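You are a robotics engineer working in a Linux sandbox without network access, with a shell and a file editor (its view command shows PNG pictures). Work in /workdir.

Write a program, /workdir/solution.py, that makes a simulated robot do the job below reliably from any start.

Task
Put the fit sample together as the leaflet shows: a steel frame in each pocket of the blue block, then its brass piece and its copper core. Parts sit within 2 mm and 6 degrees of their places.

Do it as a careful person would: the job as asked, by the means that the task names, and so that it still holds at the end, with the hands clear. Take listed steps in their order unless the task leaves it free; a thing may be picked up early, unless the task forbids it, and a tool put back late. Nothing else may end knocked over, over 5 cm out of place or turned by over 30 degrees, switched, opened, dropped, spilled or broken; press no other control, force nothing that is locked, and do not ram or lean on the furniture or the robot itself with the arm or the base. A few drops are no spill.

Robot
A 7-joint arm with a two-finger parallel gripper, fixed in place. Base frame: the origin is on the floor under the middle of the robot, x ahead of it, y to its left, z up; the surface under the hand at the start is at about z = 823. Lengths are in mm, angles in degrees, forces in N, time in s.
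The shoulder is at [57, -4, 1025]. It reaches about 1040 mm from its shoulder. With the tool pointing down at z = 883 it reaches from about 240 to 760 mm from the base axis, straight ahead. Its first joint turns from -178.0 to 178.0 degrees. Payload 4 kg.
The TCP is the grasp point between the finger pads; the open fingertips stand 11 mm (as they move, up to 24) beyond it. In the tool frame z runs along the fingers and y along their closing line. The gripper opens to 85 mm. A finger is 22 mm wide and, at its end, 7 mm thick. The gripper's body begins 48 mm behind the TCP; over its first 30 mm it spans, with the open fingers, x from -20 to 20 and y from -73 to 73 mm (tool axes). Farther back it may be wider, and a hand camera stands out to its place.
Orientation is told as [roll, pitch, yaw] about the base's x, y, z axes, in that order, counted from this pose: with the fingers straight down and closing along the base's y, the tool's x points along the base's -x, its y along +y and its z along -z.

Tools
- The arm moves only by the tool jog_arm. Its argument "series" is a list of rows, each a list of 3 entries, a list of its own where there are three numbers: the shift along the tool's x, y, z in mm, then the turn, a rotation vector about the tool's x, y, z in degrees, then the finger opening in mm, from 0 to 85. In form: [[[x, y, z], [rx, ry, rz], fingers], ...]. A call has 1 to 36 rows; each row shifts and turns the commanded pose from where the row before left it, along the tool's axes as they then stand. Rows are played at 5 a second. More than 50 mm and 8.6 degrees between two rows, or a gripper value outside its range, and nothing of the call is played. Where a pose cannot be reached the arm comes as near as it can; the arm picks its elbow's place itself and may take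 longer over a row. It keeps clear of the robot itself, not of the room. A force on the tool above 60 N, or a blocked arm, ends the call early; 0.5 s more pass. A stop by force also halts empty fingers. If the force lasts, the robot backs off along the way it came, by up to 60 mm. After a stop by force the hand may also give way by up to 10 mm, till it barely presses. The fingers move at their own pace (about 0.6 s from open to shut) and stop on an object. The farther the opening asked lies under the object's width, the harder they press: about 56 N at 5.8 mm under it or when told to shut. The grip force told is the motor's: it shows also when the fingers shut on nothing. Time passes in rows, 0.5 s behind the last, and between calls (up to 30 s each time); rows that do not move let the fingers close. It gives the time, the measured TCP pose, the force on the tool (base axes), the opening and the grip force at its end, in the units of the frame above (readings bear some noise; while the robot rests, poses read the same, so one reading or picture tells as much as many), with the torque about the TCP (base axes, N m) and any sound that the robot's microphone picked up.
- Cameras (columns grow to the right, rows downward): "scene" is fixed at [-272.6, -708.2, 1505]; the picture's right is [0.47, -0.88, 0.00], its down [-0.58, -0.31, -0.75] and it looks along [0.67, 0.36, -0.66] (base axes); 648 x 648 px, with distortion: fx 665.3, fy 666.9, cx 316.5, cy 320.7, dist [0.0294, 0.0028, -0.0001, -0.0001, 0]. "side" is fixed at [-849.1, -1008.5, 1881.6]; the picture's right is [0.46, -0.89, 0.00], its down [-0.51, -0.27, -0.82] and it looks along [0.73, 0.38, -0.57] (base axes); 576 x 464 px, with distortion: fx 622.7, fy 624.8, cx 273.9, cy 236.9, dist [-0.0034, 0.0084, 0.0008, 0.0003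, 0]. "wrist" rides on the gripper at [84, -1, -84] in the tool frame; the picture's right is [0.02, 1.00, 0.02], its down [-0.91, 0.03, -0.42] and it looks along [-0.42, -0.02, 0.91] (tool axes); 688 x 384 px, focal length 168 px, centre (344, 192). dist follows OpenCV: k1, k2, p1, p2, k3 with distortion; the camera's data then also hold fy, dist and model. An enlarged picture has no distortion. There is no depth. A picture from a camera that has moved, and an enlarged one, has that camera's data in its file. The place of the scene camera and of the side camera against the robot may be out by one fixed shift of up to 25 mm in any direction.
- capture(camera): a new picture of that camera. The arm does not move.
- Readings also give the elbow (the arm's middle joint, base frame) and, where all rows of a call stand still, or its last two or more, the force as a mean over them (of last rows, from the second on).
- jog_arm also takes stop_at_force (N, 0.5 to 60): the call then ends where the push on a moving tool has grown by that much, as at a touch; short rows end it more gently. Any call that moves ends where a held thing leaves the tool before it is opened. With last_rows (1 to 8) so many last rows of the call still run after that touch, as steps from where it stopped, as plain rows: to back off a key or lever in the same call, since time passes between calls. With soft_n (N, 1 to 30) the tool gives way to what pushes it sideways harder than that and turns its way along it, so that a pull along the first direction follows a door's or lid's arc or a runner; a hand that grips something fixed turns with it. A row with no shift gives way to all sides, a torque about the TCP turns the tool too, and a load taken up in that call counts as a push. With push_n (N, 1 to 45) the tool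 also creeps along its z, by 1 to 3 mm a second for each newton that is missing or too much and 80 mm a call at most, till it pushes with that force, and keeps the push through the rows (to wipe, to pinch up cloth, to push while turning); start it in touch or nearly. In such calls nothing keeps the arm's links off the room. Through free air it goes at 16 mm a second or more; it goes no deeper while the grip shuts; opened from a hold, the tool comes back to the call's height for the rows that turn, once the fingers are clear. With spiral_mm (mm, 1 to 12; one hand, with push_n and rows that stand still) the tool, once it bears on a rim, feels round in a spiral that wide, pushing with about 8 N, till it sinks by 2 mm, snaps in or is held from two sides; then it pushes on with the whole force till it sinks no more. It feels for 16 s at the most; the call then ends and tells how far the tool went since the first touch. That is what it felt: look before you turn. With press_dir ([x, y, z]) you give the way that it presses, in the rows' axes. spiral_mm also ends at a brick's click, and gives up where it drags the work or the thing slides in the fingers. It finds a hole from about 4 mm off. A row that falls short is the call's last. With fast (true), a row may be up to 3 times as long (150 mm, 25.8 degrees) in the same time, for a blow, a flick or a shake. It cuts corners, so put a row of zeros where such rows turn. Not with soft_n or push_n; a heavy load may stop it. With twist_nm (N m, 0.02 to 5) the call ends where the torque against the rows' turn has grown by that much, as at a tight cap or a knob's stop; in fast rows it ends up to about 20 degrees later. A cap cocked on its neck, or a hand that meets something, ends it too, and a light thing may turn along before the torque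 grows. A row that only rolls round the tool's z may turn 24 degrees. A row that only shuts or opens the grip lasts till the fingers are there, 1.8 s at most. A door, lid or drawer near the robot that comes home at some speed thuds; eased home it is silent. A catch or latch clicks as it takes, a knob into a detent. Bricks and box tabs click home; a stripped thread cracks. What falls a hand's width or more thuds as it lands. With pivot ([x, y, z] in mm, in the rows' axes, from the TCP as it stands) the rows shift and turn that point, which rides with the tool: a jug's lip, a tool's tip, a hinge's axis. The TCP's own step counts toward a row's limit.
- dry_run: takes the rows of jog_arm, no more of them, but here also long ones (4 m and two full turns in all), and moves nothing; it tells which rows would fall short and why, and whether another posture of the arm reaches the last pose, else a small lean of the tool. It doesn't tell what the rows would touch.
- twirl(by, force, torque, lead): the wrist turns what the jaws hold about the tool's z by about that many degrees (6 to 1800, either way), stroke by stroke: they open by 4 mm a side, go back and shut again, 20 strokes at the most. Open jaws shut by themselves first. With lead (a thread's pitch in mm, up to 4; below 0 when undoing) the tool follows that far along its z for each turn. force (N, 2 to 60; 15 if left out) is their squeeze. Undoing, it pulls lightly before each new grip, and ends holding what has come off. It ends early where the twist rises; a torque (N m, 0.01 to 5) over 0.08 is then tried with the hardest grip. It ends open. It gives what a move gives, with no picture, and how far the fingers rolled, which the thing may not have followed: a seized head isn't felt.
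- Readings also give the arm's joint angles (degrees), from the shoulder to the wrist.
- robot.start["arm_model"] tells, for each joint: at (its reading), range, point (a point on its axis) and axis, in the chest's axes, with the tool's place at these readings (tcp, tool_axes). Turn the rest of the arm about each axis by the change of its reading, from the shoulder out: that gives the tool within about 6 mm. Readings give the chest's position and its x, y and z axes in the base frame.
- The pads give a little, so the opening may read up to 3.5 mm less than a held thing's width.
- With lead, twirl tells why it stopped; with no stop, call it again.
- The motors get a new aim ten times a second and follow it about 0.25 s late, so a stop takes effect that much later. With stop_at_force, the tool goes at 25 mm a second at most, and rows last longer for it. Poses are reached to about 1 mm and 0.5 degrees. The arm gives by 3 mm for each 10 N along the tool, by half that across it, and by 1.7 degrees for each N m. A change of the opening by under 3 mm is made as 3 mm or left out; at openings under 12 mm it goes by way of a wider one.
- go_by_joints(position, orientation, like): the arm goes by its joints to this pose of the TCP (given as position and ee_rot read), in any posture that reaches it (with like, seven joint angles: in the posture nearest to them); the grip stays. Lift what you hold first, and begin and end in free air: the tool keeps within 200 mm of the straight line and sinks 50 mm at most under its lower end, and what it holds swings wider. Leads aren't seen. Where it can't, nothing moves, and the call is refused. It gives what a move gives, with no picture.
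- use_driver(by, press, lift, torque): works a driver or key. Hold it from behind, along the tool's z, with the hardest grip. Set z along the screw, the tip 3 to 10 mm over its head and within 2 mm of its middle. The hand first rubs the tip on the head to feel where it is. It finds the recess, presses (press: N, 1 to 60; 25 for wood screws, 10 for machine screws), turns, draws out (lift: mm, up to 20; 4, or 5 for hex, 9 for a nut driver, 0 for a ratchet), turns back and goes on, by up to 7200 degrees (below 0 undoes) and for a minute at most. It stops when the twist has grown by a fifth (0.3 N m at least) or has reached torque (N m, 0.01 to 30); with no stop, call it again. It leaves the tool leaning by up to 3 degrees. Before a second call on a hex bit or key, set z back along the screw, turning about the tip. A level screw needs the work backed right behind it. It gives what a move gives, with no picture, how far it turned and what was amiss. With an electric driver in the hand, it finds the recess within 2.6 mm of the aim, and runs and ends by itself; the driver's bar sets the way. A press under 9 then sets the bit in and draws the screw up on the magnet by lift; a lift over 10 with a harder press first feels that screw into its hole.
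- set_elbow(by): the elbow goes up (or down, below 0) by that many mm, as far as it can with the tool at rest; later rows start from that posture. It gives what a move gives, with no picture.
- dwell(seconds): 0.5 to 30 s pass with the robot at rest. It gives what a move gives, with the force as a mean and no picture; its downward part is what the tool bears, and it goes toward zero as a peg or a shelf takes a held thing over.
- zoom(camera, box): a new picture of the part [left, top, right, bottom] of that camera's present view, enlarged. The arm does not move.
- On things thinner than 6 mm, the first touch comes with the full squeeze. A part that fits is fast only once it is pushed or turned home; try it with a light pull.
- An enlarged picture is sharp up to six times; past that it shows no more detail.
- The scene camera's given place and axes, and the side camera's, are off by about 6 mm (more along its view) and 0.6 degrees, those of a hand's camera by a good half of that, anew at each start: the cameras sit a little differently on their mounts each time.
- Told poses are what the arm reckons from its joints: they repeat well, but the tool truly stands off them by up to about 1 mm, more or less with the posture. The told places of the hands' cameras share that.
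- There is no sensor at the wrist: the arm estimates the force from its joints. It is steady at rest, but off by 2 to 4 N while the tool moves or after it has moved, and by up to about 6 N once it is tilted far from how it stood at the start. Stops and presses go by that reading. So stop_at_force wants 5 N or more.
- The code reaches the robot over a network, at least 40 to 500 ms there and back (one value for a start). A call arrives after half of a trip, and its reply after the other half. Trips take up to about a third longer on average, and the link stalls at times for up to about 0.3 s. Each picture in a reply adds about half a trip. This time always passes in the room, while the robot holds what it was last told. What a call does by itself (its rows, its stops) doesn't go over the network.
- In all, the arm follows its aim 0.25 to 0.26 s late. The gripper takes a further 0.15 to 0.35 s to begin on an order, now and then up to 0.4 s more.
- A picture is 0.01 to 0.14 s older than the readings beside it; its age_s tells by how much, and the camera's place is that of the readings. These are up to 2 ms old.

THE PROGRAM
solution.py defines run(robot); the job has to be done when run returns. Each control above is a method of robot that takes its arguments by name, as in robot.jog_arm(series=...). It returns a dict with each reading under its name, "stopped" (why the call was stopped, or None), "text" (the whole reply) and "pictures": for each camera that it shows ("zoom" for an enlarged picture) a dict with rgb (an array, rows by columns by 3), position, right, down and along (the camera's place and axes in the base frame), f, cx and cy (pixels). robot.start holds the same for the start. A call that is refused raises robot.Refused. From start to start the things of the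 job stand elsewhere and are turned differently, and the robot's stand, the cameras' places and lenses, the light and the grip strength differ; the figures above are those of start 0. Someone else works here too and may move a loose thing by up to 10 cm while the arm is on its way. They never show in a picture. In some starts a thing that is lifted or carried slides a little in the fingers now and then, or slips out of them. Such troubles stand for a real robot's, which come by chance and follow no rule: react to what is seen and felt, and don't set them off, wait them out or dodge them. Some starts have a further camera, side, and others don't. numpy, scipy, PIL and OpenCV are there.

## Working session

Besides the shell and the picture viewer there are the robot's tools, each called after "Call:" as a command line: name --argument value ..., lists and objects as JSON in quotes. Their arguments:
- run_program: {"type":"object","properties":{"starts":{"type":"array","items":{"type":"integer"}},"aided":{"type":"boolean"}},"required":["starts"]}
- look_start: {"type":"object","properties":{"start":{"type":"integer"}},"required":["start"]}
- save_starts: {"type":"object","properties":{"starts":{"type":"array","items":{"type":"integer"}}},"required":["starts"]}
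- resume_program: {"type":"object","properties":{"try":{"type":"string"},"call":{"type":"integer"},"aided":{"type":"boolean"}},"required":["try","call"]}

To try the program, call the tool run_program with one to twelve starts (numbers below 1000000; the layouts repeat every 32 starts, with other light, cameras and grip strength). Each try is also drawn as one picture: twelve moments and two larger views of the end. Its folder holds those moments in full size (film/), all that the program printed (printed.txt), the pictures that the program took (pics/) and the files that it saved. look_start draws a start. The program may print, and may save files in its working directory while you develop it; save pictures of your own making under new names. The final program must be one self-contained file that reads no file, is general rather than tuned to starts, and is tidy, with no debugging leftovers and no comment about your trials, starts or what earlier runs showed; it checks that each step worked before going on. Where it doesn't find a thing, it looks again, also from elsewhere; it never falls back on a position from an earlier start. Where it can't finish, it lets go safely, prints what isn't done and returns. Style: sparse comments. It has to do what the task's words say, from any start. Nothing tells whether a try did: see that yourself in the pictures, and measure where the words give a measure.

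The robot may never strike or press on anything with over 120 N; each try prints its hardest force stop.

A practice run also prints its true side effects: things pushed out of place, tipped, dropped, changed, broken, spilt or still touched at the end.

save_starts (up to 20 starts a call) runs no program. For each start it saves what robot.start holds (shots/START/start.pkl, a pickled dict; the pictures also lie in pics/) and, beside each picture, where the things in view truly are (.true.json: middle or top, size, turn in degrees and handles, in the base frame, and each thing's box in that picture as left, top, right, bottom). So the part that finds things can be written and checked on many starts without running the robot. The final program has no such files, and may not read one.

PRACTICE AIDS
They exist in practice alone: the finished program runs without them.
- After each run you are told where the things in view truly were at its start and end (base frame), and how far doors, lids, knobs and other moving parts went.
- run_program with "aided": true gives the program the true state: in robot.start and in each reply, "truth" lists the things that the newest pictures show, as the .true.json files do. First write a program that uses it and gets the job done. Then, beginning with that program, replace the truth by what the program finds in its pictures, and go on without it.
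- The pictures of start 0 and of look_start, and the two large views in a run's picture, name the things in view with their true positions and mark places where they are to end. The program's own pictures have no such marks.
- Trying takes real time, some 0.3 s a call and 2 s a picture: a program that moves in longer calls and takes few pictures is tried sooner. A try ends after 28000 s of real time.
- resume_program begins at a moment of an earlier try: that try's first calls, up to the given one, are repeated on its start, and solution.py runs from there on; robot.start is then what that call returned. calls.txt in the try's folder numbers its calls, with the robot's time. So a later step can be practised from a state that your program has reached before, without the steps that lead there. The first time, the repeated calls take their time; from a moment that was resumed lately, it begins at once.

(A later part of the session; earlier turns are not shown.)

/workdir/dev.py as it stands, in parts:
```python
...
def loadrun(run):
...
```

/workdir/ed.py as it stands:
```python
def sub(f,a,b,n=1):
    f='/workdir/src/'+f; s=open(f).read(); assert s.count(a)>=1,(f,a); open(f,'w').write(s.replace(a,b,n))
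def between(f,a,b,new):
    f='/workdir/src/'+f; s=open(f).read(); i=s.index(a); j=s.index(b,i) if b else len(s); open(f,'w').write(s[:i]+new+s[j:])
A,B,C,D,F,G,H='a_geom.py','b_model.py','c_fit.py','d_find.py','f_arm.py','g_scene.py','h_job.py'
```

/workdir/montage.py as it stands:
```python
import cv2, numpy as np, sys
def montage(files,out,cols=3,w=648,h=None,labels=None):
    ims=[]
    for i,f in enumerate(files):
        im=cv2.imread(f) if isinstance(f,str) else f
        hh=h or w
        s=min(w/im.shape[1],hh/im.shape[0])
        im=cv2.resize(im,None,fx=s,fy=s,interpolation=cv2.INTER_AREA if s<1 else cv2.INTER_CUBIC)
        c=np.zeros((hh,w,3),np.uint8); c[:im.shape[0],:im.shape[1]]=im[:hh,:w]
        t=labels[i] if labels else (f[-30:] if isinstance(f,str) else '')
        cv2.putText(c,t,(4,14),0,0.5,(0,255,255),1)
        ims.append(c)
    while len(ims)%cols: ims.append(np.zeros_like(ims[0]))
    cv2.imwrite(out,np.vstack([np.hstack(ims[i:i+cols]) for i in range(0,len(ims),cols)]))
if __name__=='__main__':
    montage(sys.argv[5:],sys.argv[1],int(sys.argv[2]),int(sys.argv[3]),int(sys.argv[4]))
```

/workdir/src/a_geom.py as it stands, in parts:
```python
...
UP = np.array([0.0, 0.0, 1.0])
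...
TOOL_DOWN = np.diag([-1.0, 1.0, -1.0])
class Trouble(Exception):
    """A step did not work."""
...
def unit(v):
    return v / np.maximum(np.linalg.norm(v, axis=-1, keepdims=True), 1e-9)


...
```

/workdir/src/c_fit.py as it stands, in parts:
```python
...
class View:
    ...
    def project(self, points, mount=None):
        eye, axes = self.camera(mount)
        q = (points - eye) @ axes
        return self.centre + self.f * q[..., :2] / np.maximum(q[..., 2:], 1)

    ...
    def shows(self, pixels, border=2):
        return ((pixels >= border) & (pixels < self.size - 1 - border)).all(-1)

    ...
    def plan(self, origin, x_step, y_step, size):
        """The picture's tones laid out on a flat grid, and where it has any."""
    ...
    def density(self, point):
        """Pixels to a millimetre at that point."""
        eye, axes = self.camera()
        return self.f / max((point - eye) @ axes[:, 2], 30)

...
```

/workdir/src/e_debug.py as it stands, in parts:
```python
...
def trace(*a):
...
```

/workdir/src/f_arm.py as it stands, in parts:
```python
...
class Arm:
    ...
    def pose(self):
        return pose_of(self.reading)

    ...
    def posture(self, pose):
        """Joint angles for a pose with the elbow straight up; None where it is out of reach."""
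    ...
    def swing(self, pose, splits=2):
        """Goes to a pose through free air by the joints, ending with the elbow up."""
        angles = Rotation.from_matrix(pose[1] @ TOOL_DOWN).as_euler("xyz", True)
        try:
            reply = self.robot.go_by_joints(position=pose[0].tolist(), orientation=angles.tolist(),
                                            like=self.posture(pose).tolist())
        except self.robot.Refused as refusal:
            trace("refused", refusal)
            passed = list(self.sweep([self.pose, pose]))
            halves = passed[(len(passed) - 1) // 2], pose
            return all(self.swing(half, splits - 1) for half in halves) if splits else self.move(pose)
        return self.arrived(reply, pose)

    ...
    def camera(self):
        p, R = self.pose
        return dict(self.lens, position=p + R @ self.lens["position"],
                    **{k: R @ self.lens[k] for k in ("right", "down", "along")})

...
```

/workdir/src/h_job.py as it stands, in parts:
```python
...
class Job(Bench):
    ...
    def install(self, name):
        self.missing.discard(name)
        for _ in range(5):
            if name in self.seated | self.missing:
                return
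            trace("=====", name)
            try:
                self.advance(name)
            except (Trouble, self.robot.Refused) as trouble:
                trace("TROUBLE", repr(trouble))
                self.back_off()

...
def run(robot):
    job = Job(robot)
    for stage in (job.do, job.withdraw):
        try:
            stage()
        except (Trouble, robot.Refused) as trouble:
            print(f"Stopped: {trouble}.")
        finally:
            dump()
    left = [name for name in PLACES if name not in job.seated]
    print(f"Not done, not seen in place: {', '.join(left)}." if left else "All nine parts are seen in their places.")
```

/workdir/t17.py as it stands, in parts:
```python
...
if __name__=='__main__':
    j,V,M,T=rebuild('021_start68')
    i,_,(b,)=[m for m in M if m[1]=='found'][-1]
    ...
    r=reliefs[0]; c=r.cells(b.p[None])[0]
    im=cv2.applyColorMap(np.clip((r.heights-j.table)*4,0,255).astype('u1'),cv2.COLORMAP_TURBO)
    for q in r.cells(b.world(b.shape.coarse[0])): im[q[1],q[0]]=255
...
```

View /workdir/runs/022_start75/film.png

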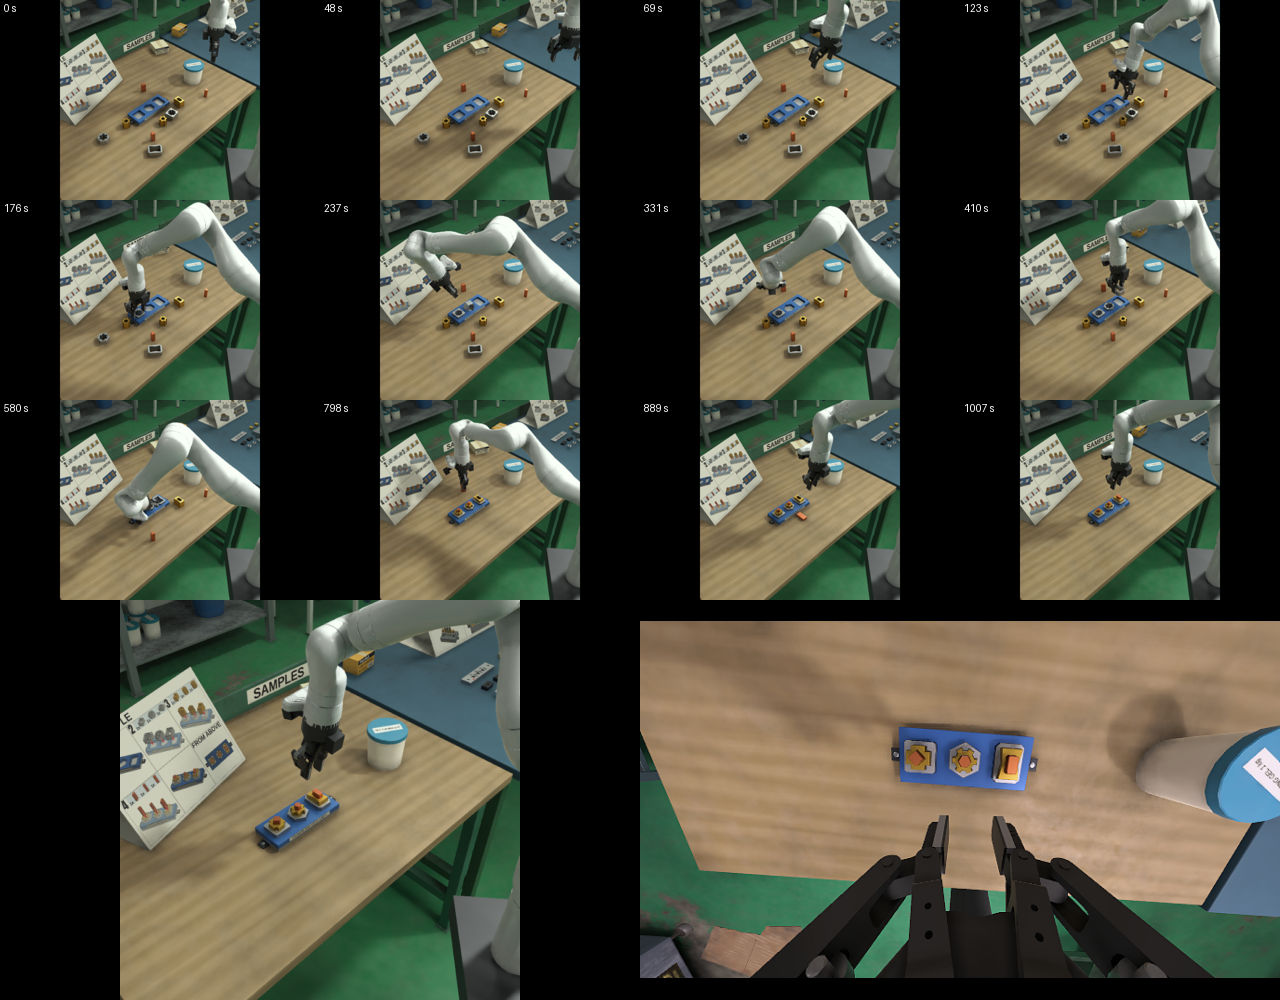

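```bash
cd /workdir && sed -i "s/rebuild('021_start68')/rebuild(sys.argv[1])/; s/(r.heights-j.table)\*4/(r.heights-j.table)*1.5/" t17.py && python t17.py 022_start92
```

```text
0 0 []
6 0 []
-6 0 []
12 0 []
-12 0 []
22
```

View /workdir/my/m.png

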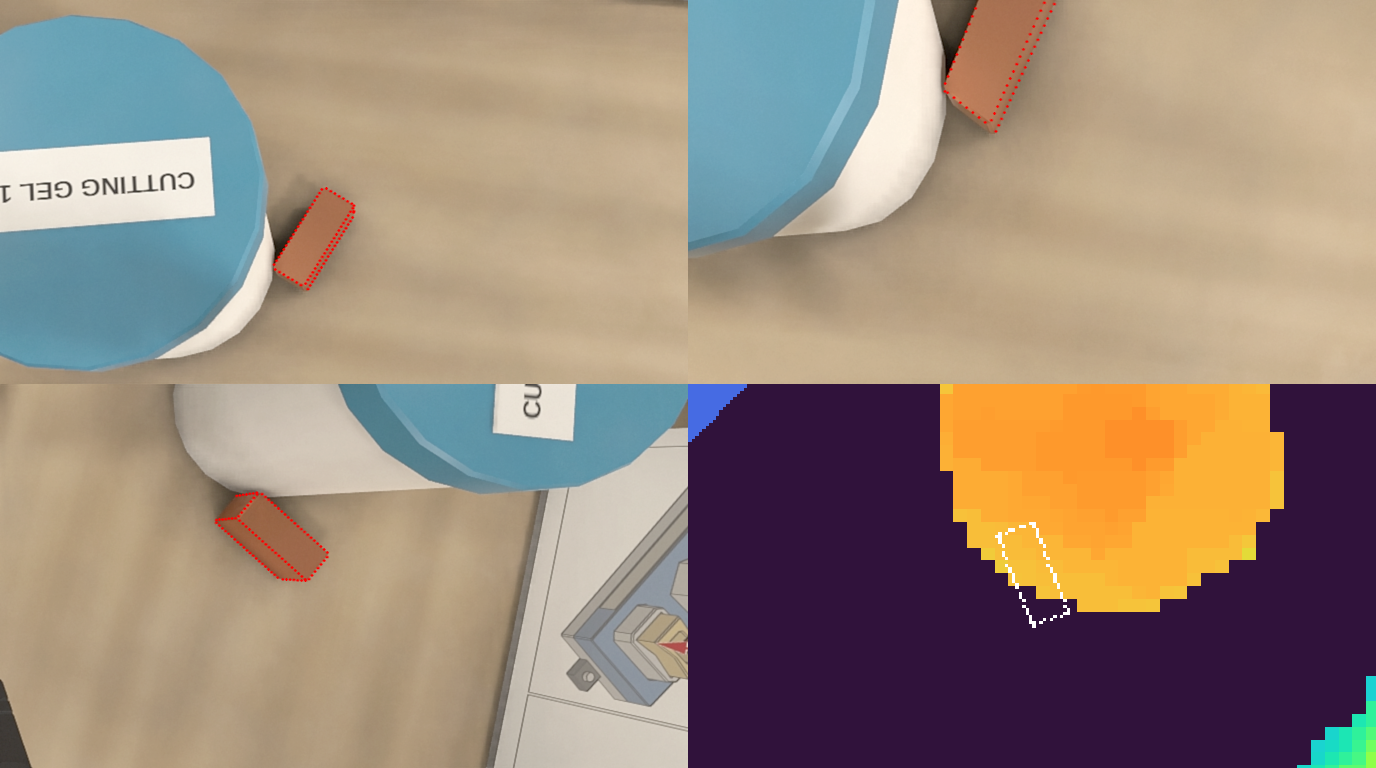

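```bash
cd /workdir && cat > t20.py <<'E'
from dev import *
ims=[]
for run in ['020_start%d'%s for s in (33,53,56,57,58,61)]+['021_start%d'%s for s in (64,66,71,76,82,84)]:
    V,M,T=loadrun(run); t=T['leaflet']; c=np.array(t['centre']); b=[m for m in M if m[1]=='block'][-1][2][0]
    out=unit((c-(60,0,0))*(1,1,0)); right=np.cross(out,UP); up=unit(out*.45+UP*.9); n=np.cross(right,up)
    v=max([v for v in V[:38] if v.shows(v.project(np.array([c+right*a*150+up*k*100 for a in (-1,1) for k in (-1,1)]))).all()] or V[:38],key=lambda v:v.density(c)*unit(v.camera()[0]-c)@n)
    tone,_=v.plan(c-right*240+up*150,right,-up,(480,300)); ims.append(np.uint8(np.clip(np.exp(tone)-25,0,255))[...,::-1])
montage(ims,'my/m.png',4,480,300)
E
python t20.py
```

```text
(no output)
```

View /workdir/my/m.png

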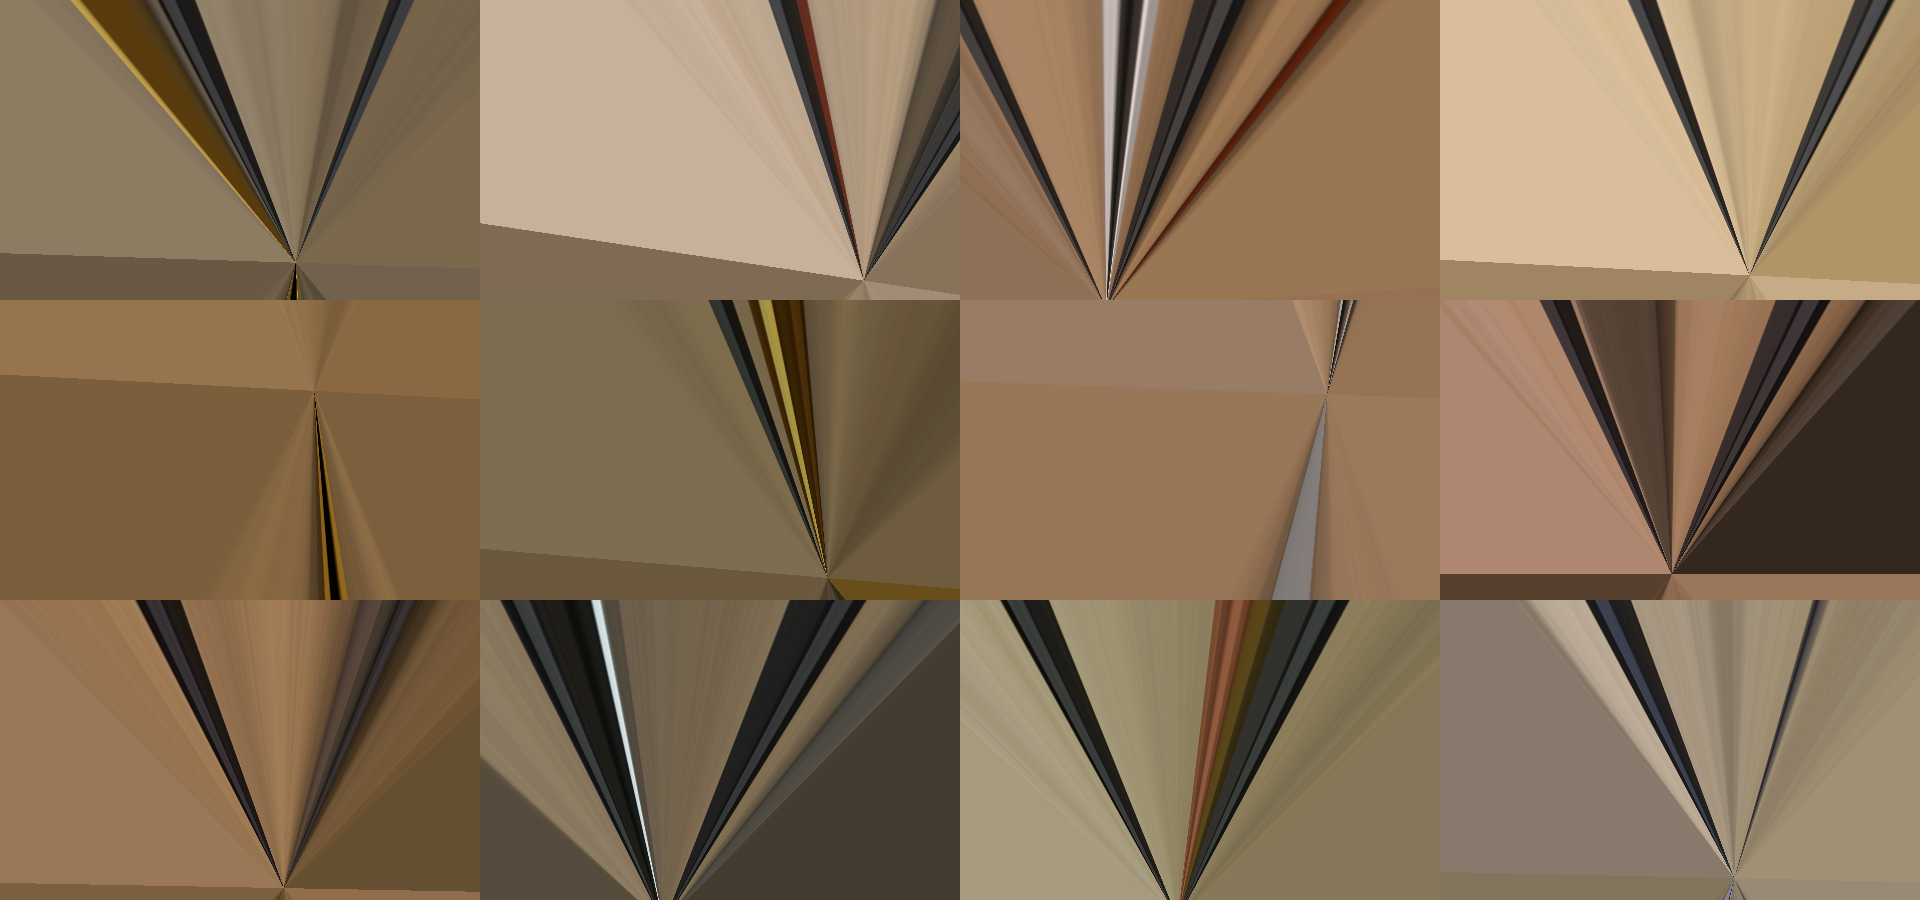

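```bash
cd /workdir && python - <<'E'
s=open('t20.py').read()
i=s.index('    v=max('); k=s.index('    tone,_')
s=s[:i]+'    v=V[18]\n'+s[k:]
open('t20.py','w').write(s)
E
python t20.py
```

```text
(no output)
```

View /workdir/my/m.png

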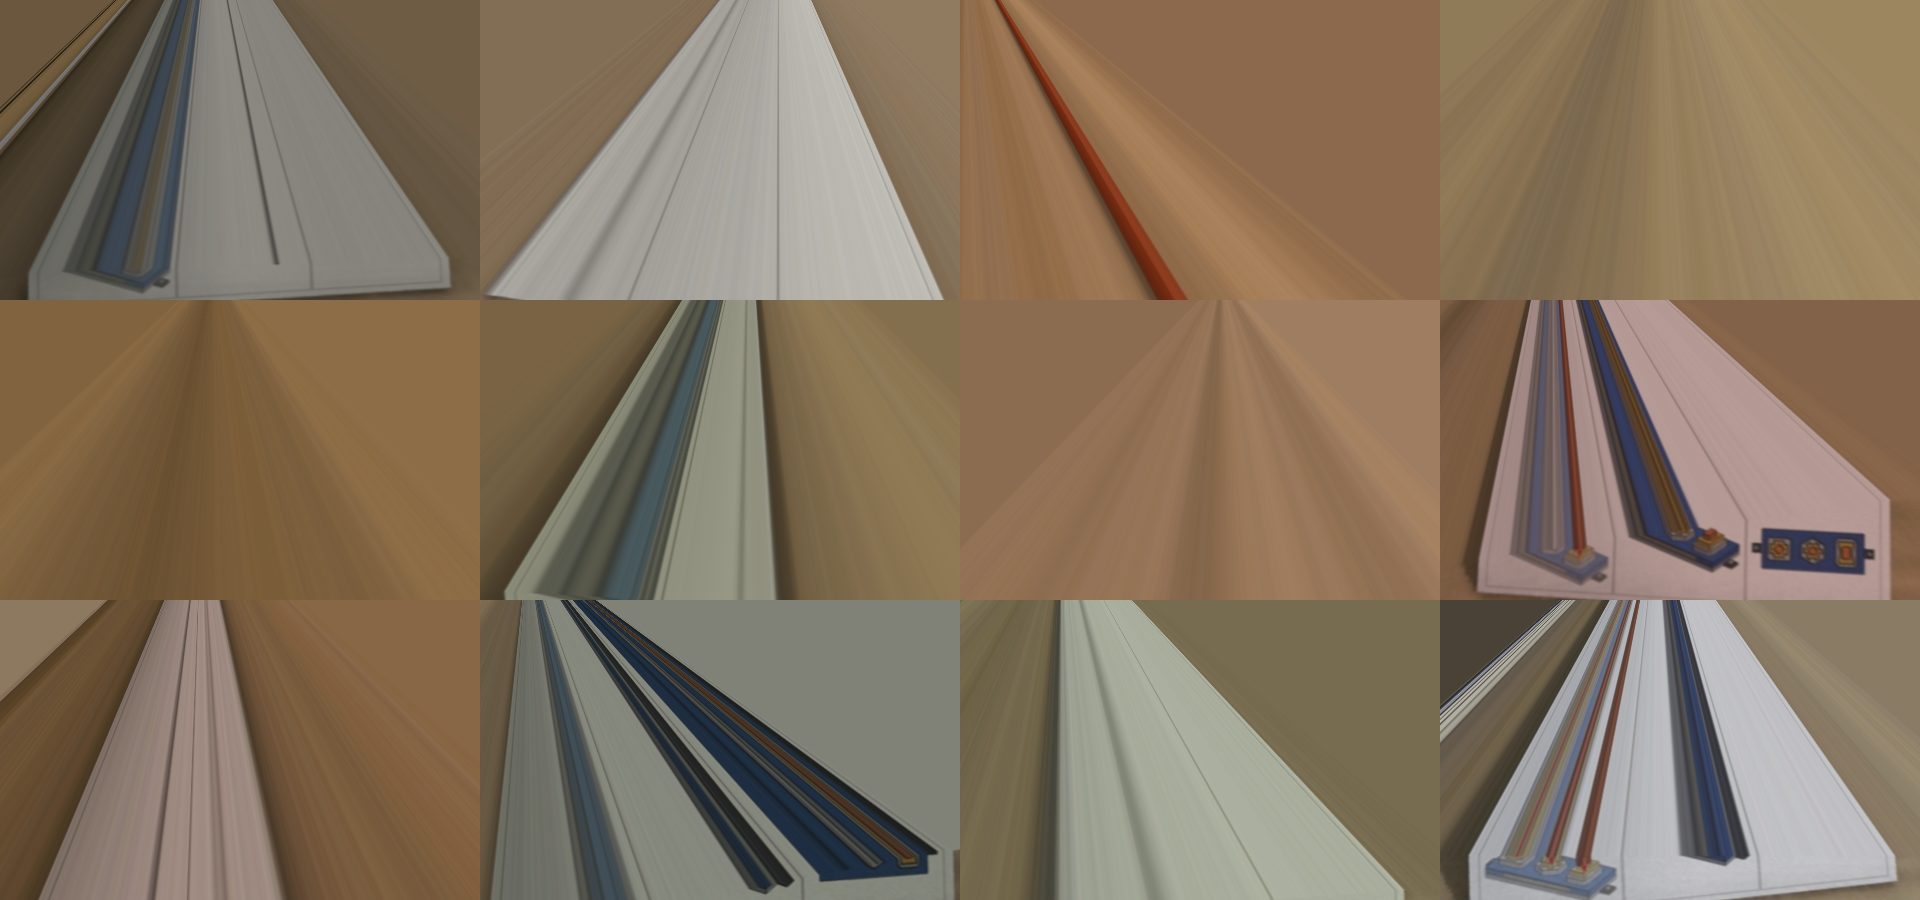

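```bash
cd /workdir && sed -i 's/v=V\[18\]/v=V[[m[0] for m in M if m[1]=="block"][0]+21]/' t20.py && python t20.py
```

```text
(no output)
```

View /workdir/my/m.png

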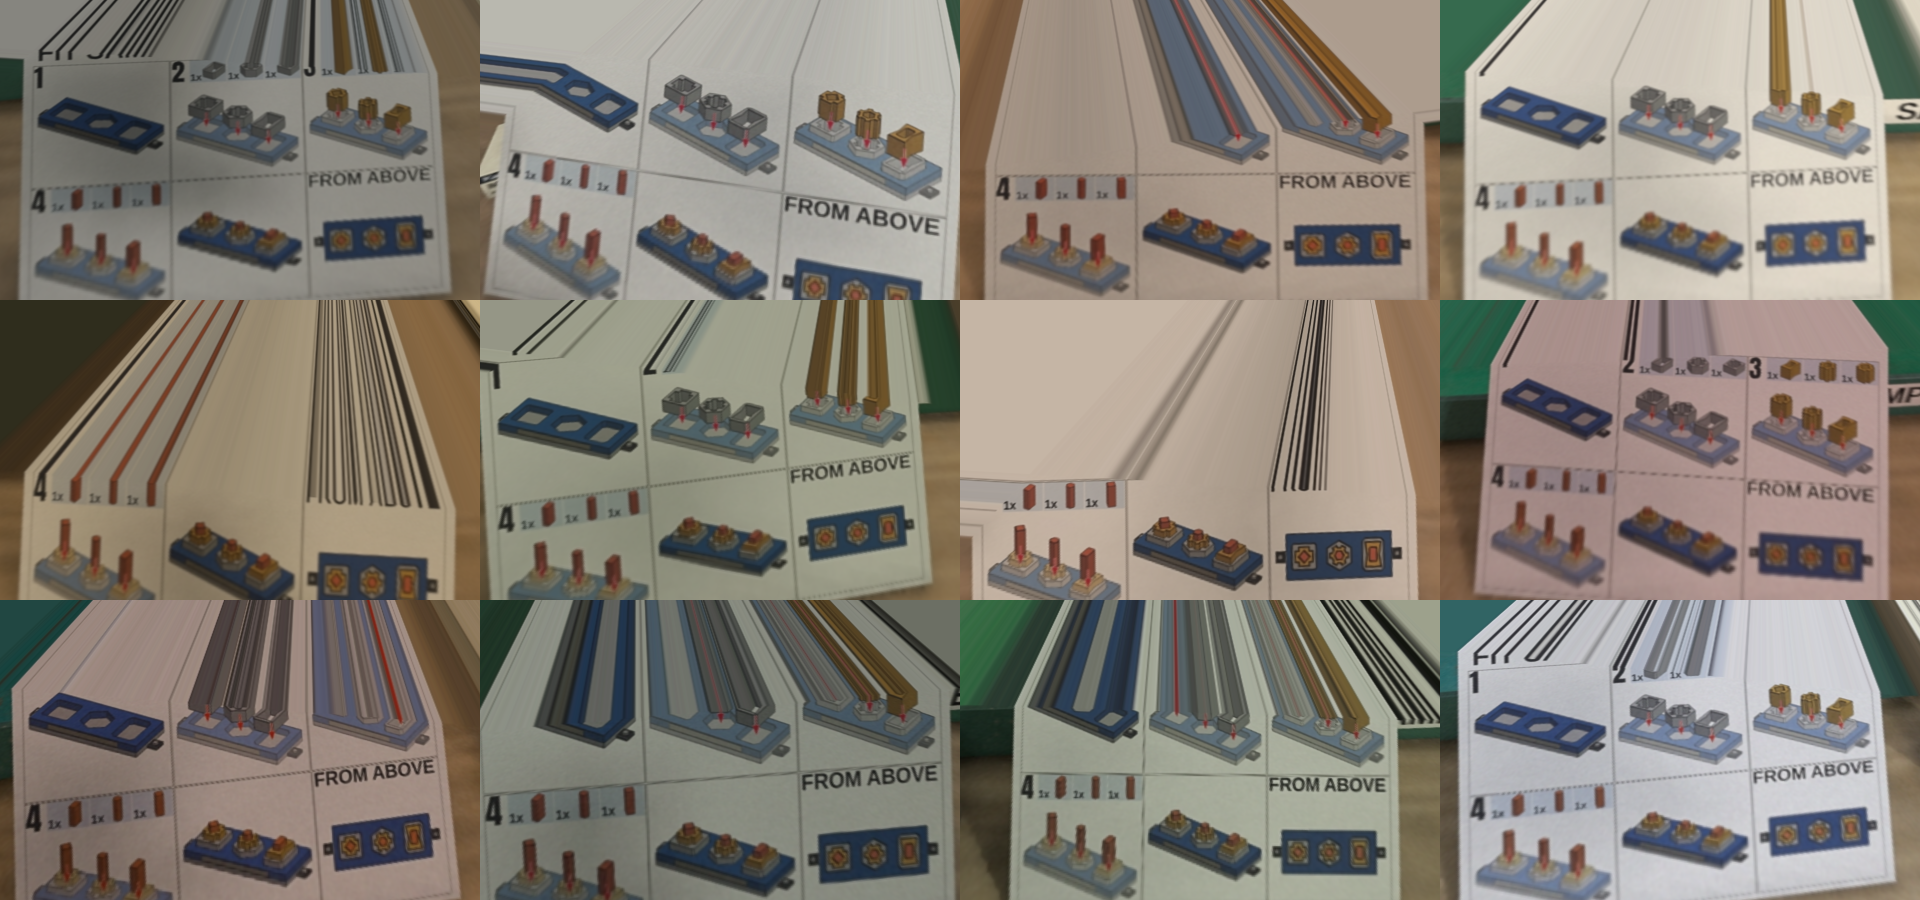

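```bash
cd /workdir && cat > e.py <<'E'
from ed import *
sub(F,'''        angles = Rotation.from_matrix(pose[1] @ TOOL_DOWN).as_euler("xyz", True)
        try:
            reply = self.robot.go_by_joints(position=pose[0].tolist(), orientation=angles.tolist(),
                                            like=self.posture(pose).tolist())
''','''        angles, joints = Rotation.from_matrix(pose[1] @ TOOL_DOWN).as_euler("xyz", True), self.posture(pose)
        if joints is None:
            raise Trouble("a pose is out of reach")
        try:
            reply = self.robot.go_by_joints(position=pose[0].tolist(), orientation=angles.tolist(),
                                            like=joints.tolist())
''')
sub(F,'''        except self.robot.Refused as refusal:
            trace("refused", refusal)
''','''        except self.robot.Refused:
            trace("refused")
''')
sub(H,'''        except (Trouble, robot.Refused) as trouble:
            print(f"Stopped: {trouble}.")
''','''        except Exception as trouble:
            trace("TROUBLE", __import__("traceback").format_exc())
            print(f"Stopped: {trouble}.")
''')
sub(H,'''            except (Trouble, self.robot.Refused) as trouble:
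                trace("TROUBLE", repr(trouble))
''','''            except (Trouble, self.robot.Refused):
                trace("TROUBLE", repr(__import__("sys").exc_info()[1]))
''')
E
python e.py && python build.py final && python build.py dev && cat > brief.py <<'E'
import sys,glob,re,collections
for d in sorted(glob.glob(f'runs/{sys.argv[1]}*'),key=lambda d:int(re.findall(r'start(\d+)',d)[0])):
    try: L=open(d+'/trace.txt').read().splitlines()
    except OSError: print(d,'no trace'); continue
    nums=lambda l:[float(x) for x in re.findall(r'-?\d+\.?\d*',l)]
    ev=collections.defaultdict(list); name=''
    for i,l in enumerate(L):
        if l.startswith('====='): name=l[6:]
        e=None
        if l.startswith('TROUBLE') and 'left the tool' not in L[i-2]: e='lost' if 'not where' in l else l[:70]
        elif l.startswith('found'): n=nums(l); e='found%.2f/%d'%(n[0],n[4]) if len(n)>4 else 'found0'
        elif l.startswith('stage') and 'stage' not in ev[name][-1:]: e='stage'
        elif l.startswith('held'):
            n=nums(l)
            if max(map(abs,n[:6]))>4.5 or n[-1]<.55: e='slid%.0f/%.0f(%.2f)'%(max(map(abs,n[:3])),max(map(abs,n[3:6])),n[-1])
        elif l.startswith('move'):
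            e='DROP' if 'left the tool' in l else 'touch' if 'changed by as much' in l else 'spiral' if 'spiral' in L[i-1] else l.split('q[')[1].split(']',1)[1][:60] if 'stopped' in l or 'heard' in l else None
        elif l.startswith('confirm') and (abs(nums(l)[2])>1.7 or nums(l)[3]<.55): e=l
        elif l.startswith('chaos'): e='chaos'
        if e: ev[name].append(e)
    print(d[5:],'; '.join(f"{k}: {' '.join(v[:14])}" for k,v in ev.items() if v))
E
```

```text
unused []
long []
1473 lines
unused []
1542 lines
```

Call:
run_program --starts '[97,101,104,106,110,112,113,115,117,119,124,127]' --aided true

```text
start 97: the program ran to its end; ended at 433 s after 308 calls; force stops 0; side effects: none; picture: runs/023_start97/film.png
truly, at the start (base frame, mm): square frame middle [297.0, -256.0, 725.0], turned 138.0 degrees; cross piece middle [596.0, -314.0, 730.0], turned 118.0 degrees; square core middle [378.0, -549.0, 736.0], turned 25.0 degrees; hexagon frame middle [523.0, -334.0, 725.0], turned -34.0 degrees; splined piece middle [390.0, -466.0, 730.0], turned 167.0 degrees; hexagon core middle [181.0, -562.0, 736.0], turned 96.0 degrees; oblong frame middle [-7.0, -640.0, 725.0], turned -26.0 degrees; waisted piece middle [163.0, -409.0, 730.0], turned 52.0 degrees; oblong core middle [159.0, -480.0, 736.0], turned 97.0 degrees
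truly, at the end (base frame, mm): square frame middle [395.0, -352.0, 734.0], turned 138.0 degrees; cross piece middle [395.0, -352.0, 740.0], turned 138.0 degrees; square core middle [395.0, -352.0, 746.0], turned 47.0 degrees; hexagon frame middle [345.0, -409.0, 734.0], turned -72.0 degrees; splined piece middle [345.0, -408.0, 740.0], turned 168.0 degrees; hexagon core middle [344.0, -408.0, 746.0], turned 108.0 degrees; oblong frame middle [295.0, -463.0, 734.0], turned 48.0 degrees; waisted piece middle [295.0, -463.0, 740.0], turned 48.0 degrees; oblong core middle [295.0, -463.0, 746.0], turned 48.0 degrees; leaflet middle [561.0, -618.0, 823.0], turned -138.0 degrees
All nine parts are seen in their places.

start 101: the program ran to its end; ended at 662 s after 389 calls; force stops 0; side effects: none; picture: runs/023_start101/film.png
truly, at the start (base frame, mm): square frame middle [256.0, -419.0, 784.0], turned -144.0 degrees; cross piece middle [452.0, -187.0, 790.0], turned 41.0 degrees; square core middle [482.0, -344.0, 796.0], turned 103.0 degrees; hexagon frame middle [362.0, -490.0, 784.0], turned 19.0 degrees; splined piece middle [216.0, -612.0, 790.0], turned 139.0 degrees; hexagon core middle [396.0, -443.0, 796.0], turned 14.0 degrees; oblong frame middle [574.0, -230.0, 784.0], turned -24.0 degrees; waisted piece middle [477.0, -413.0, 790.0], turned -145.0 degrees; oblong core middle [200.0, -387.0, 796.0], turned -139.0 degrees; skimmings cup middle [26.0, -378.0, 817.0], turned -34.0 degrees
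truly, at the end (base frame, mm): square frame middle [450.0, -276.0, 794.0], turned -136.0 degrees; cross piece middle [450.0, -276.0, 800.0], turned -46.0 degrees; square core middle [450.0, -277.0, 807.0], turned 134.0 degrees; hexagon frame middle [396.0, -326.0, 794.0], turned 43.0 degrees; splined piece middle [396.0, -326.0, 800.0], turned -137.0 degrees; hexagon core middle [396.0, -326.0, 807.0], turned 42.0 degrees; oblong frame middle [344.0, -375.0, 794.0], turned -137.0 degrees; waisted piece middle [344.0, -375.0, 800.0], turned -137.0 degrees; oblong core middle [344.0, -375.0, 807.0], turned -137.0 degrees; skimmings cup middle [26.0, -378.0, 817.0], turned -34.0 degrees; cutting gel tub middle [552.0, 33.0, 829.0], turned 99.0 degrees; leaflet middle [686.0, -545.0, 891.0], turned -142.0 degrees
All nine parts are seen in their places.

start 104: the program ran to its end; ended at 589 s after 352 calls; force stops 0; side effects: none; picture: runs/023_start104/film.png
truly, at the start (base frame, mm): square frame middle [587.0, -409.0, 708.0], turned 65.0 degrees; cross piece middle [321.0, -290.0, 713.0], turned -20.0 degrees; square core middle [489.0, -485.0, 719.0], turned -180.0 degrees; hexagon frame middle [495.0, -152.0, 708.0], turned 76.0 degrees; splined piece middle [381.0, -589.0, 713.0], turned -150.0 degrees; hexagon core middle [398.0, -359.0, 719.0], turned -59.0 degrees; oblong frame middle [541.0, -618.0, 708.0], turned -118.0 degrees; waisted piece middle [570.0, -527.0, 713.0], turned 77.0 degrees; oblong core middle [621.0, -333.0, 719.0], turned -115.0 degrees
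truly, at the end (base frame, mm): square frame middle [530.0, -335.0, 717.0], turned 48.0 degrees; cross piece middle [530.0, -335.0, 723.0], turned -42.0 degrees; square core middle [529.0, -335.0, 728.0], turned -132.0 degrees; hexagon frame middle [483.0, -389.0, 717.0], turned 49.0 degrees; splined piece middle [483.0, -390.0, 723.0], turned 169.0 degrees; hexagon core middle [483.0, -390.0, 728.0], turned -71.0 degrees; oblong frame middle [436.0, -442.0, 717.0], turned -131.0 degrees; waisted piece middle [436.0, -442.0, 723.0], turned 48.0 degrees; oblong core middle [436.0, -442.0, 728.0], turned -131.0 degrees; filter carton middle [396.0, -771.0, 766.0], turned -132.0 degrees
All nine parts are seen in their places.

start 106: the program ran to its end; ended at 623 s after 391 calls; force stops 0; side effects: none; picture: runs/023_start106/film.png
truly, at the start (base frame, mm): square frame middle [283.0, -658.0, 755.0], turned 95.0 degrees; cross piece middle [170.0, -542.0, 761.0], turned 108.0 degrees; square core middle [296.0, -599.0, 767.0], turned 62.0 degrees; hexagon frame middle [404.0, -243.0, 755.0], turned 19.0 degrees; splined piece middle [37.0, -731.0, 761.0], turned -68.0 degrees; hexagon core middle [426.0, -611.0, 767.0], turned 74.0 degrees; oblong frame middle [429.0, -350.0, 755.0], turned -105.0 degrees; waisted piece middle [118.0, -677.0, 761.0], turned 109.0 degrees; oblong core middle [487.0, -584.0, 767.0], turned -167.0 degrees; cutting gel tub middle [201.0, -348.0, 795.0], turned -80.0 degrees
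truly, at the end (base frame, mm): 
All nine parts are seen in their places.

start 110: the program ran to its end; ended at 421 s after 314 calls; force stops 0; side effects: none; picture: runs/023_start110/film.png
truly, at the start (base frame, mm): square frame middle [508.0, -412.0, 819.0], turned 47.0 degrees; cross piece middle [587.0, -485.0, 825.0], turned -139.0 degrees; square core middle [384.0, -460.0, 832.0], turned -101.0 degrees; hexagon frame middle [366.0, -79.0, 819.0], turned -163.0 degrees; splined piece middle [327.0, -423.0, 825.0], turned 69.0 degrees; hexagon core middle [375.0, 0.0, 832.0], turned -23.0 degrees; oblong frame middle [541.0, -37.0, 819.0], turned -144.0 degrees; waisted piece middle [652.0, -119.0, 825.0], turned 169.0 degrees; oblong core middle [441.0, 52.0, 832.0], turned 74.0 degrees
truly, at the end (base frame, mm): square frame middle [507.0, -135.0, 829.0], turned 78.0 degrees; cross piece middle [507.0, -134.0, 836.0], turned -102.0 degrees; square core middle [507.0, -134.0, 842.0], turned -102.0 degrees; hexagon frame middle [490.0, -209.0, 829.0], turned -162.0 degrees; splined piece middle [490.0, -209.0, 836.0], turned 138.0 degrees; hexagon core middle [490.0, -209.0, 842.0], turned -42.0 degrees; oblong frame middle [476.0, -282.0, 829.0], turned -102.0 degrees; waisted piece middle [476.0, -282.0, 836.0], turned 78.0 degrees; oblong core middle [476.0, -282.0, 842.0], turned 78.0 degrees; leaflet middle [857.0, -311.0, 965.0], turned -101.0 degrees
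All nine parts are seen in their places.

start 112: the program ran to its end; ended at 454 s after 303 calls; force stops 0; side effects: none; picture: runs/023_start112/film.png
truly, at the start (base frame, mm): square frame middle [580.0, -176.0, 767.0], turned 65.0 degrees; cross piece middle [761.0, -255.0, 773.0], turned 142.0 degrees; square core middle [446.0, -597.0, 779.0], turned 175.0 degrees; hexagon frame middle [338.0, -654.0, 767.0], turned -71.0 degrees; splined piece middle [637.0, -524.0, 773.0], turned -60.0 degrees; hexagon core middle [350.0, -343.0, 779.0], turned -105.0 degrees; oblong frame middle [387.0, -562.0, 767.0], turned 73.0 degrees; waisted piece middle [481.0, -227.0, 773.0], turned 160.0 degrees; oblong core middle [599.0, -269.0, 779.0], turned -174.0 degrees; way oil bottle middle [207.0, -421.0, 853.0], turned -94.0 degrees
truly, at the end (base frame, mm): square frame middle [559.0, -372.0, 777.0], turned 46.0 degrees; cross piece middle [559.0, -372.0, 783.0], turned 136.0 degrees; square core middle [559.0, -372.0, 789.0], turned -134.0 degrees; hexagon frame middle [505.0, -425.0, 777.0], turned -75.0 degrees; splined piece middle [505.0, -425.0, 783.0], turned -75.0 degrees; hexagon core middle [505.0, -425.0, 789.0], turned -135.0 degrees; oblong frame middle [453.0, -479.0, 777.0], turned 45.0 degrees; waisted piece middle [453.0, -479.0, 783.0], turned -135.0 degrees; oblong core middle [453.0, -479.0, 789.0], turned -134.0 degrees; way oil bottle middle [207.0, -421.0, 853.0], turned -94.0 degrees; leaflet middle [816.0, -626.0, 892.0], turned -146.0 degrees
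All nine parts are seen in their places.

start 113: the program ran to its end; ended at 653 s after 368 calls; force stops 0; side effects: none; picture: runs/023_start113/film.png
truly, at the start (base frame, mm): square frame middle [167.0, -393.0, 766.0], turned -46.0 degrees; cross piece middle [51.0, -629.0, 772.0], turned 83.0 degrees; square core middle [354.0, -580.0, 779.0], turned 128.0 degrees; hexagon frame middle [239.0, -365.0, 766.0], turned -151.0 degrees; splined piece middle [302.0, -628.0, 772.0], turned -47.0 degrees; hexagon core middle [462.0, -462.0, 779.0], turned 146.0 degrees; oblong frame middle [223.0, -692.0, 766.0], turned -163.0 degrees; waisted piece middle [105.0, -545.0, 772.0], turned -97.0 degrees; oblong core middle [583.0, -247.0, 779.0], turned 146.0 degrees
truly, at the end (base frame, mm): square frame middle [347.0, -424.0, 776.0], turned -48.0 degrees; cross piece middle [347.0, -424.0, 783.0], turned 42.0 degrees; square core middle [347.0, -423.0, 789.0], turned 132.0 degrees; hexagon frame middle [293.0, -473.0, 776.0], turned -138.0 degrees; splined piece middle [293.0, -473.0, 783.0], turned -18.0 degrees; hexagon core middle [293.0, -473.0, 789.0], turned 103.0 degrees; oblong frame middle [240.0, -522.0, 776.0], turned -137.0 degrees; waisted piece middle [240.0, -522.0, 783.0], turned -137.0 degrees; oblong core middle [240.0, -522.0, 789.0], turned 43.0 degrees; leaflet middle [617.0, -661.0, 887.0], turned -141.0 degrees; wire basket middle [479.0, -68.0, 840.0], turned 70.0 degrees
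All nine parts are seen in their places.

start 115: the program ran to its end; ended at 491 s after 313 calls; force stops 0; side effects: none; picture: runs/023_start115/film.png
truly, at the start (base frame, mm): square frame middle [681.0, -221.0, 747.0], turned -80.0 degrees; cross piece middle [565.0, -512.0, 753.0], turned 30.0 degrees; square core middle [275.0, -253.0, 759.0], turned -178.0 degrees; hexagon frame middle [604.0, 67.0, 747.0], turned 69.0 degrees; splined piece middle [596.0, -35.0, 753.0], turned -162.0 degrees; hexagon core middle [379.0, -240.0, 759.0], turned -148.0 degrees; oblong frame middle [650.0, -314.0, 747.0], turned -74.0 degrees; waisted piece middle [403.0, -446.0, 753.0], turned -162.0 degrees; oblong core middle [308.0, -563.0, 759.0], turned -76.0 degrees; way oil bottle middle [443.0, -101.0, 834.0], turned -137.0 degrees; cutting gel tub middle [800.0, -25.0, 793.0], turned 55.0 degrees
truly, at the end (base frame, mm): square frame middle [536.0, -206.0, 757.0], turned -120.0 degrees; cross piece middle [536.0, -206.0, 763.0], turned 60.0 degrees; square core middle [536.0, -205.0, 769.0], turned -120.0 degrees; hexagon frame middle [497.0, -273.0, 757.0], turned 60.0 degrees; splined piece middle [497.0, -273.0, 763.0], turned 120.0 degrees; hexagon core middle [497.0, -274.0, 769.0], turned 180.0 degrees; oblong frame middle [459.0, -339.0, 757.0], turned -120.0 degrees; waisted piece middle [459.0, -339.0, 763.0], turned -120.0 degrees; oblong core middle [459.0, -339.0, 769.0], turned -120.0 degrees; way oil bottle middle [443.0, -101.0, 834.0], turned -137.0 degrees; large round billet middle [163.0, -435.0, 807.0], turned -74.0 degrees; cutting gel tub middle [800.0, -25.0, 793.0], turned 55.0 degrees
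All nine parts are seen in their places.

start 117: the program ran to its end; ended at 477 s after 306 calls; force stops 0; side effects: none; picture: runs/023_start117/film.png
truly, at the start (base frame, mm): square frame middle [156.0, -608.0, 687.0], turned -138.0 degrees; cross piece middle [462.0, -653.0, 693.0], turned 31.0 degrees; square core middle [624.0, -433.0, 698.0], turned -78.0 degrees; hexagon frame middle [415.0, -333.0, 687.0], turned -127.0 degrees; splined piece middle [637.0, -213.0, 693.0], turned -170.0 degrees; hexagon core middle [266.0, -707.0, 698.0], turned 23.0 degrees; oblong frame middle [529.0, -584.0, 687.0], turned 178.0 degrees; waisted piece middle [348.0, -600.0, 693.0], turned -113.0 degrees; oblong core middle [338.0, -451.0, 698.0], turned -158.0 degrees; large round billet middle [470.0, -160.0, 748.0], turned 172.0 degrees
truly, at the end (base frame, mm): square frame middle [510.0, -422.0, 696.0], turned -131.0 degrees; cross piece middle [510.0, -423.0, 702.0], turned 49.0 degrees; square core middle [510.0, -423.0, 708.0], turned -42.0 degrees; hexagon frame middle [462.0, -477.0, 696.0], turned -131.0 degrees; splined piece middle [462.0, -478.0, 702.0], turned 169.0 degrees; hexagon core middle [462.0, -478.0, 708.0], turned 49.0 degrees; oblong frame middle [415.0, -531.0, 696.0], turned 49.0 degrees; waisted piece middle [415.0, -531.0, 702.0], turned -131.0 degrees; oblong core middle [415.0, -531.0, 708.0], turned -131.0 degrees; large round billet middle [470.0, -160.0, 748.0], turned 172.0 degrees; leaflet middle [774.0, -591.0, 813.0], turned -139.0 degrees
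All nine parts are seen in their places.

start 119: the program ran to its end; ended at 508 s after 334 calls; force stops 0; side effects: none; picture: runs/023_start119/film.png
truly, at the start (base frame, mm): square frame middle [460.0, -564.0, 741.0], turned 57.0 degrees; cross piece middle [547.0, -516.0, 747.0], turned -150.0 degrees; square core middle [-12.0, -683.0, 753.0], turned 172.0 degrees; hexagon frame middle [22.0, -605.0, 741.0], turned -7.0 degrees; splined piece middle [504.0, -285.0, 747.0], turned 159.0 degrees; hexagon core middle [242.0, -640.0, 753.0], turned 46.0 degrees; oblong frame middle [319.0, -674.0, 741.0], turned 48.0 degrees; waisted piece middle [380.0, -499.0, 747.0], turned -69.0 degrees; oblong core middle [263.0, -303.0, 753.0], turned -81.0 degrees
truly, at the end (base frame, mm): square frame middle [337.0, -421.0, 751.0], turned 125.0 degrees; cross piece middle [337.0, -421.0, 757.0], turned 125.0 degrees; square core middle [337.0, -421.0, 763.0], turned 125.0 degrees; hexagon frame middle [276.0, -463.0, 751.0], turned 35.0 degrees; splined piece middle [276.0, -464.0, 757.0], turned 155.0 degrees; hexagon core middle [276.0, -464.0, 763.0], turned 35.0 degrees; oblong frame middle [217.0, -505.0, 751.0], turned 35.0 degrees; waisted piece middle [217.0, -505.0, 757.0], turned -145.0 degrees; oblong core middle [217.0, -505.0, 763.0], turned -145.0 degrees; leaflet middle [490.0, -791.0, 866.0], turned -142.0 degrees
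All nine parts are seen in their places.

start 124: the program ran to its end; ended at 474 s after 338 calls; force stops 0; side effects: none; picture: runs/023_start124/film.png
truly, at the start (base frame, mm): square frame middle [623.0, -641.0, 683.0], turned 9.0 degrees; cross piece middle [698.0, -314.0, 689.0], turned 121.0 degrees; square core middle [611.0, -430.0, 694.0], turned 173.0 degrees; hexagon frame middle [541.0, -722.0, 683.0], turned 51.0 degrees; splined piece middle [519.0, -292.0, 689.0], turned -116.0 degrees; hexagon core middle [372.0, -508.0, 694.0], turned 54.0 degrees; oblong frame middle [462.0, -585.0, 683.0], turned -155.0 degrees; waisted piece middle [584.0, -480.0, 689.0], turned -134.0 degrees; oblong core middle [270.0, -455.0, 694.0], turned 10.0 degrees; large round billet middle [347.0, -308.0, 739.0], turned -80.0 degrees
truly, at the end (base frame, mm): square frame middle [587.0, -371.0, 692.0], turned 47.0 degrees; cross piece middle [587.0, -372.0, 698.0], turned 47.0 degrees; square core middle [587.0, -372.0, 703.0], turned -134.0 degrees; hexagon frame middle [535.0, -426.0, 692.0], turned 107.0 degrees; splined piece middle [536.0, -427.0, 698.0], turned -133.0 degrees; hexagon core middle [536.0, -426.0, 703.0], turned 46.0 degrees; oblong frame middle [485.0, -480.0, 692.0], turned -133.0 degrees; waisted piece middle [485.0, -480.0, 698.0], turned -133.0 degrees; oblong core middle [485.0, -480.0, 703.0], turned 47.0 degrees; large round billet middle [347.0, -308.0, 739.0], turned -80.0 degrees; cutting gel tub middle [758.0, -463.0, 726.0], turned 56.0 degrees
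All nine parts are seen in their places.

start 127: the program ran to its end; ended at 611 s after 374 calls; force stops 0; side effects: none; picture: runs/023_start127/film.png
truly, at the start (base frame, mm): square frame middle [477.0, -612.0, 833.0], turned -132.0 degrees; cross piece middle [267.0, -509.0, 840.0], turned -126.0 degrees; square core middle [418.0, -411.0, 846.0], turned -79.0 degrees; hexagon frame middle [709.0, -229.0, 833.0], turned 33.0 degrees; splined piece middle [595.0, -119.0, 840.0], turned 165.0 degrees; hexagon core middle [369.0, -724.0, 846.0], turned 116.0 degrees; oblong frame middle [341.0, -576.0, 833.0], turned 2.0 degrees; waisted piece middle [648.0, -266.0, 840.0], turned 21.0 degrees; oblong core middle [503.0, -286.0, 846.0], turned 5.0 degrees
truly, at the end (base frame, mm): square frame middle [559.0, -364.0, 844.0], turned -126.0 degrees; cross piece middle [559.0, -364.0, 851.0], turned -126.0 degrees; square core middle [559.0, -364.0, 857.0], turned -35.0 degrees; hexagon frame middle [513.0, -429.0, 844.0], turned -6.0 degrees; splined piece middle [513.0, -429.0, 851.0], turned 114.0 degrees; hexagon core middle [513.0, -428.0, 857.0], turned 114.0 degrees; oblong frame middle [468.0, -491.0, 844.0], turned 54.0 degrees; waisted piece middle [468.0, -491.0, 851.0], turned 54.0 degrees; oblong core middle [468.0, -491.0, 857.0], turned 54.0 degrees; leaflet middle [839.0, -510.0, 964.0], turned -116.0 degrees
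All nine parts are seen in their places.
```

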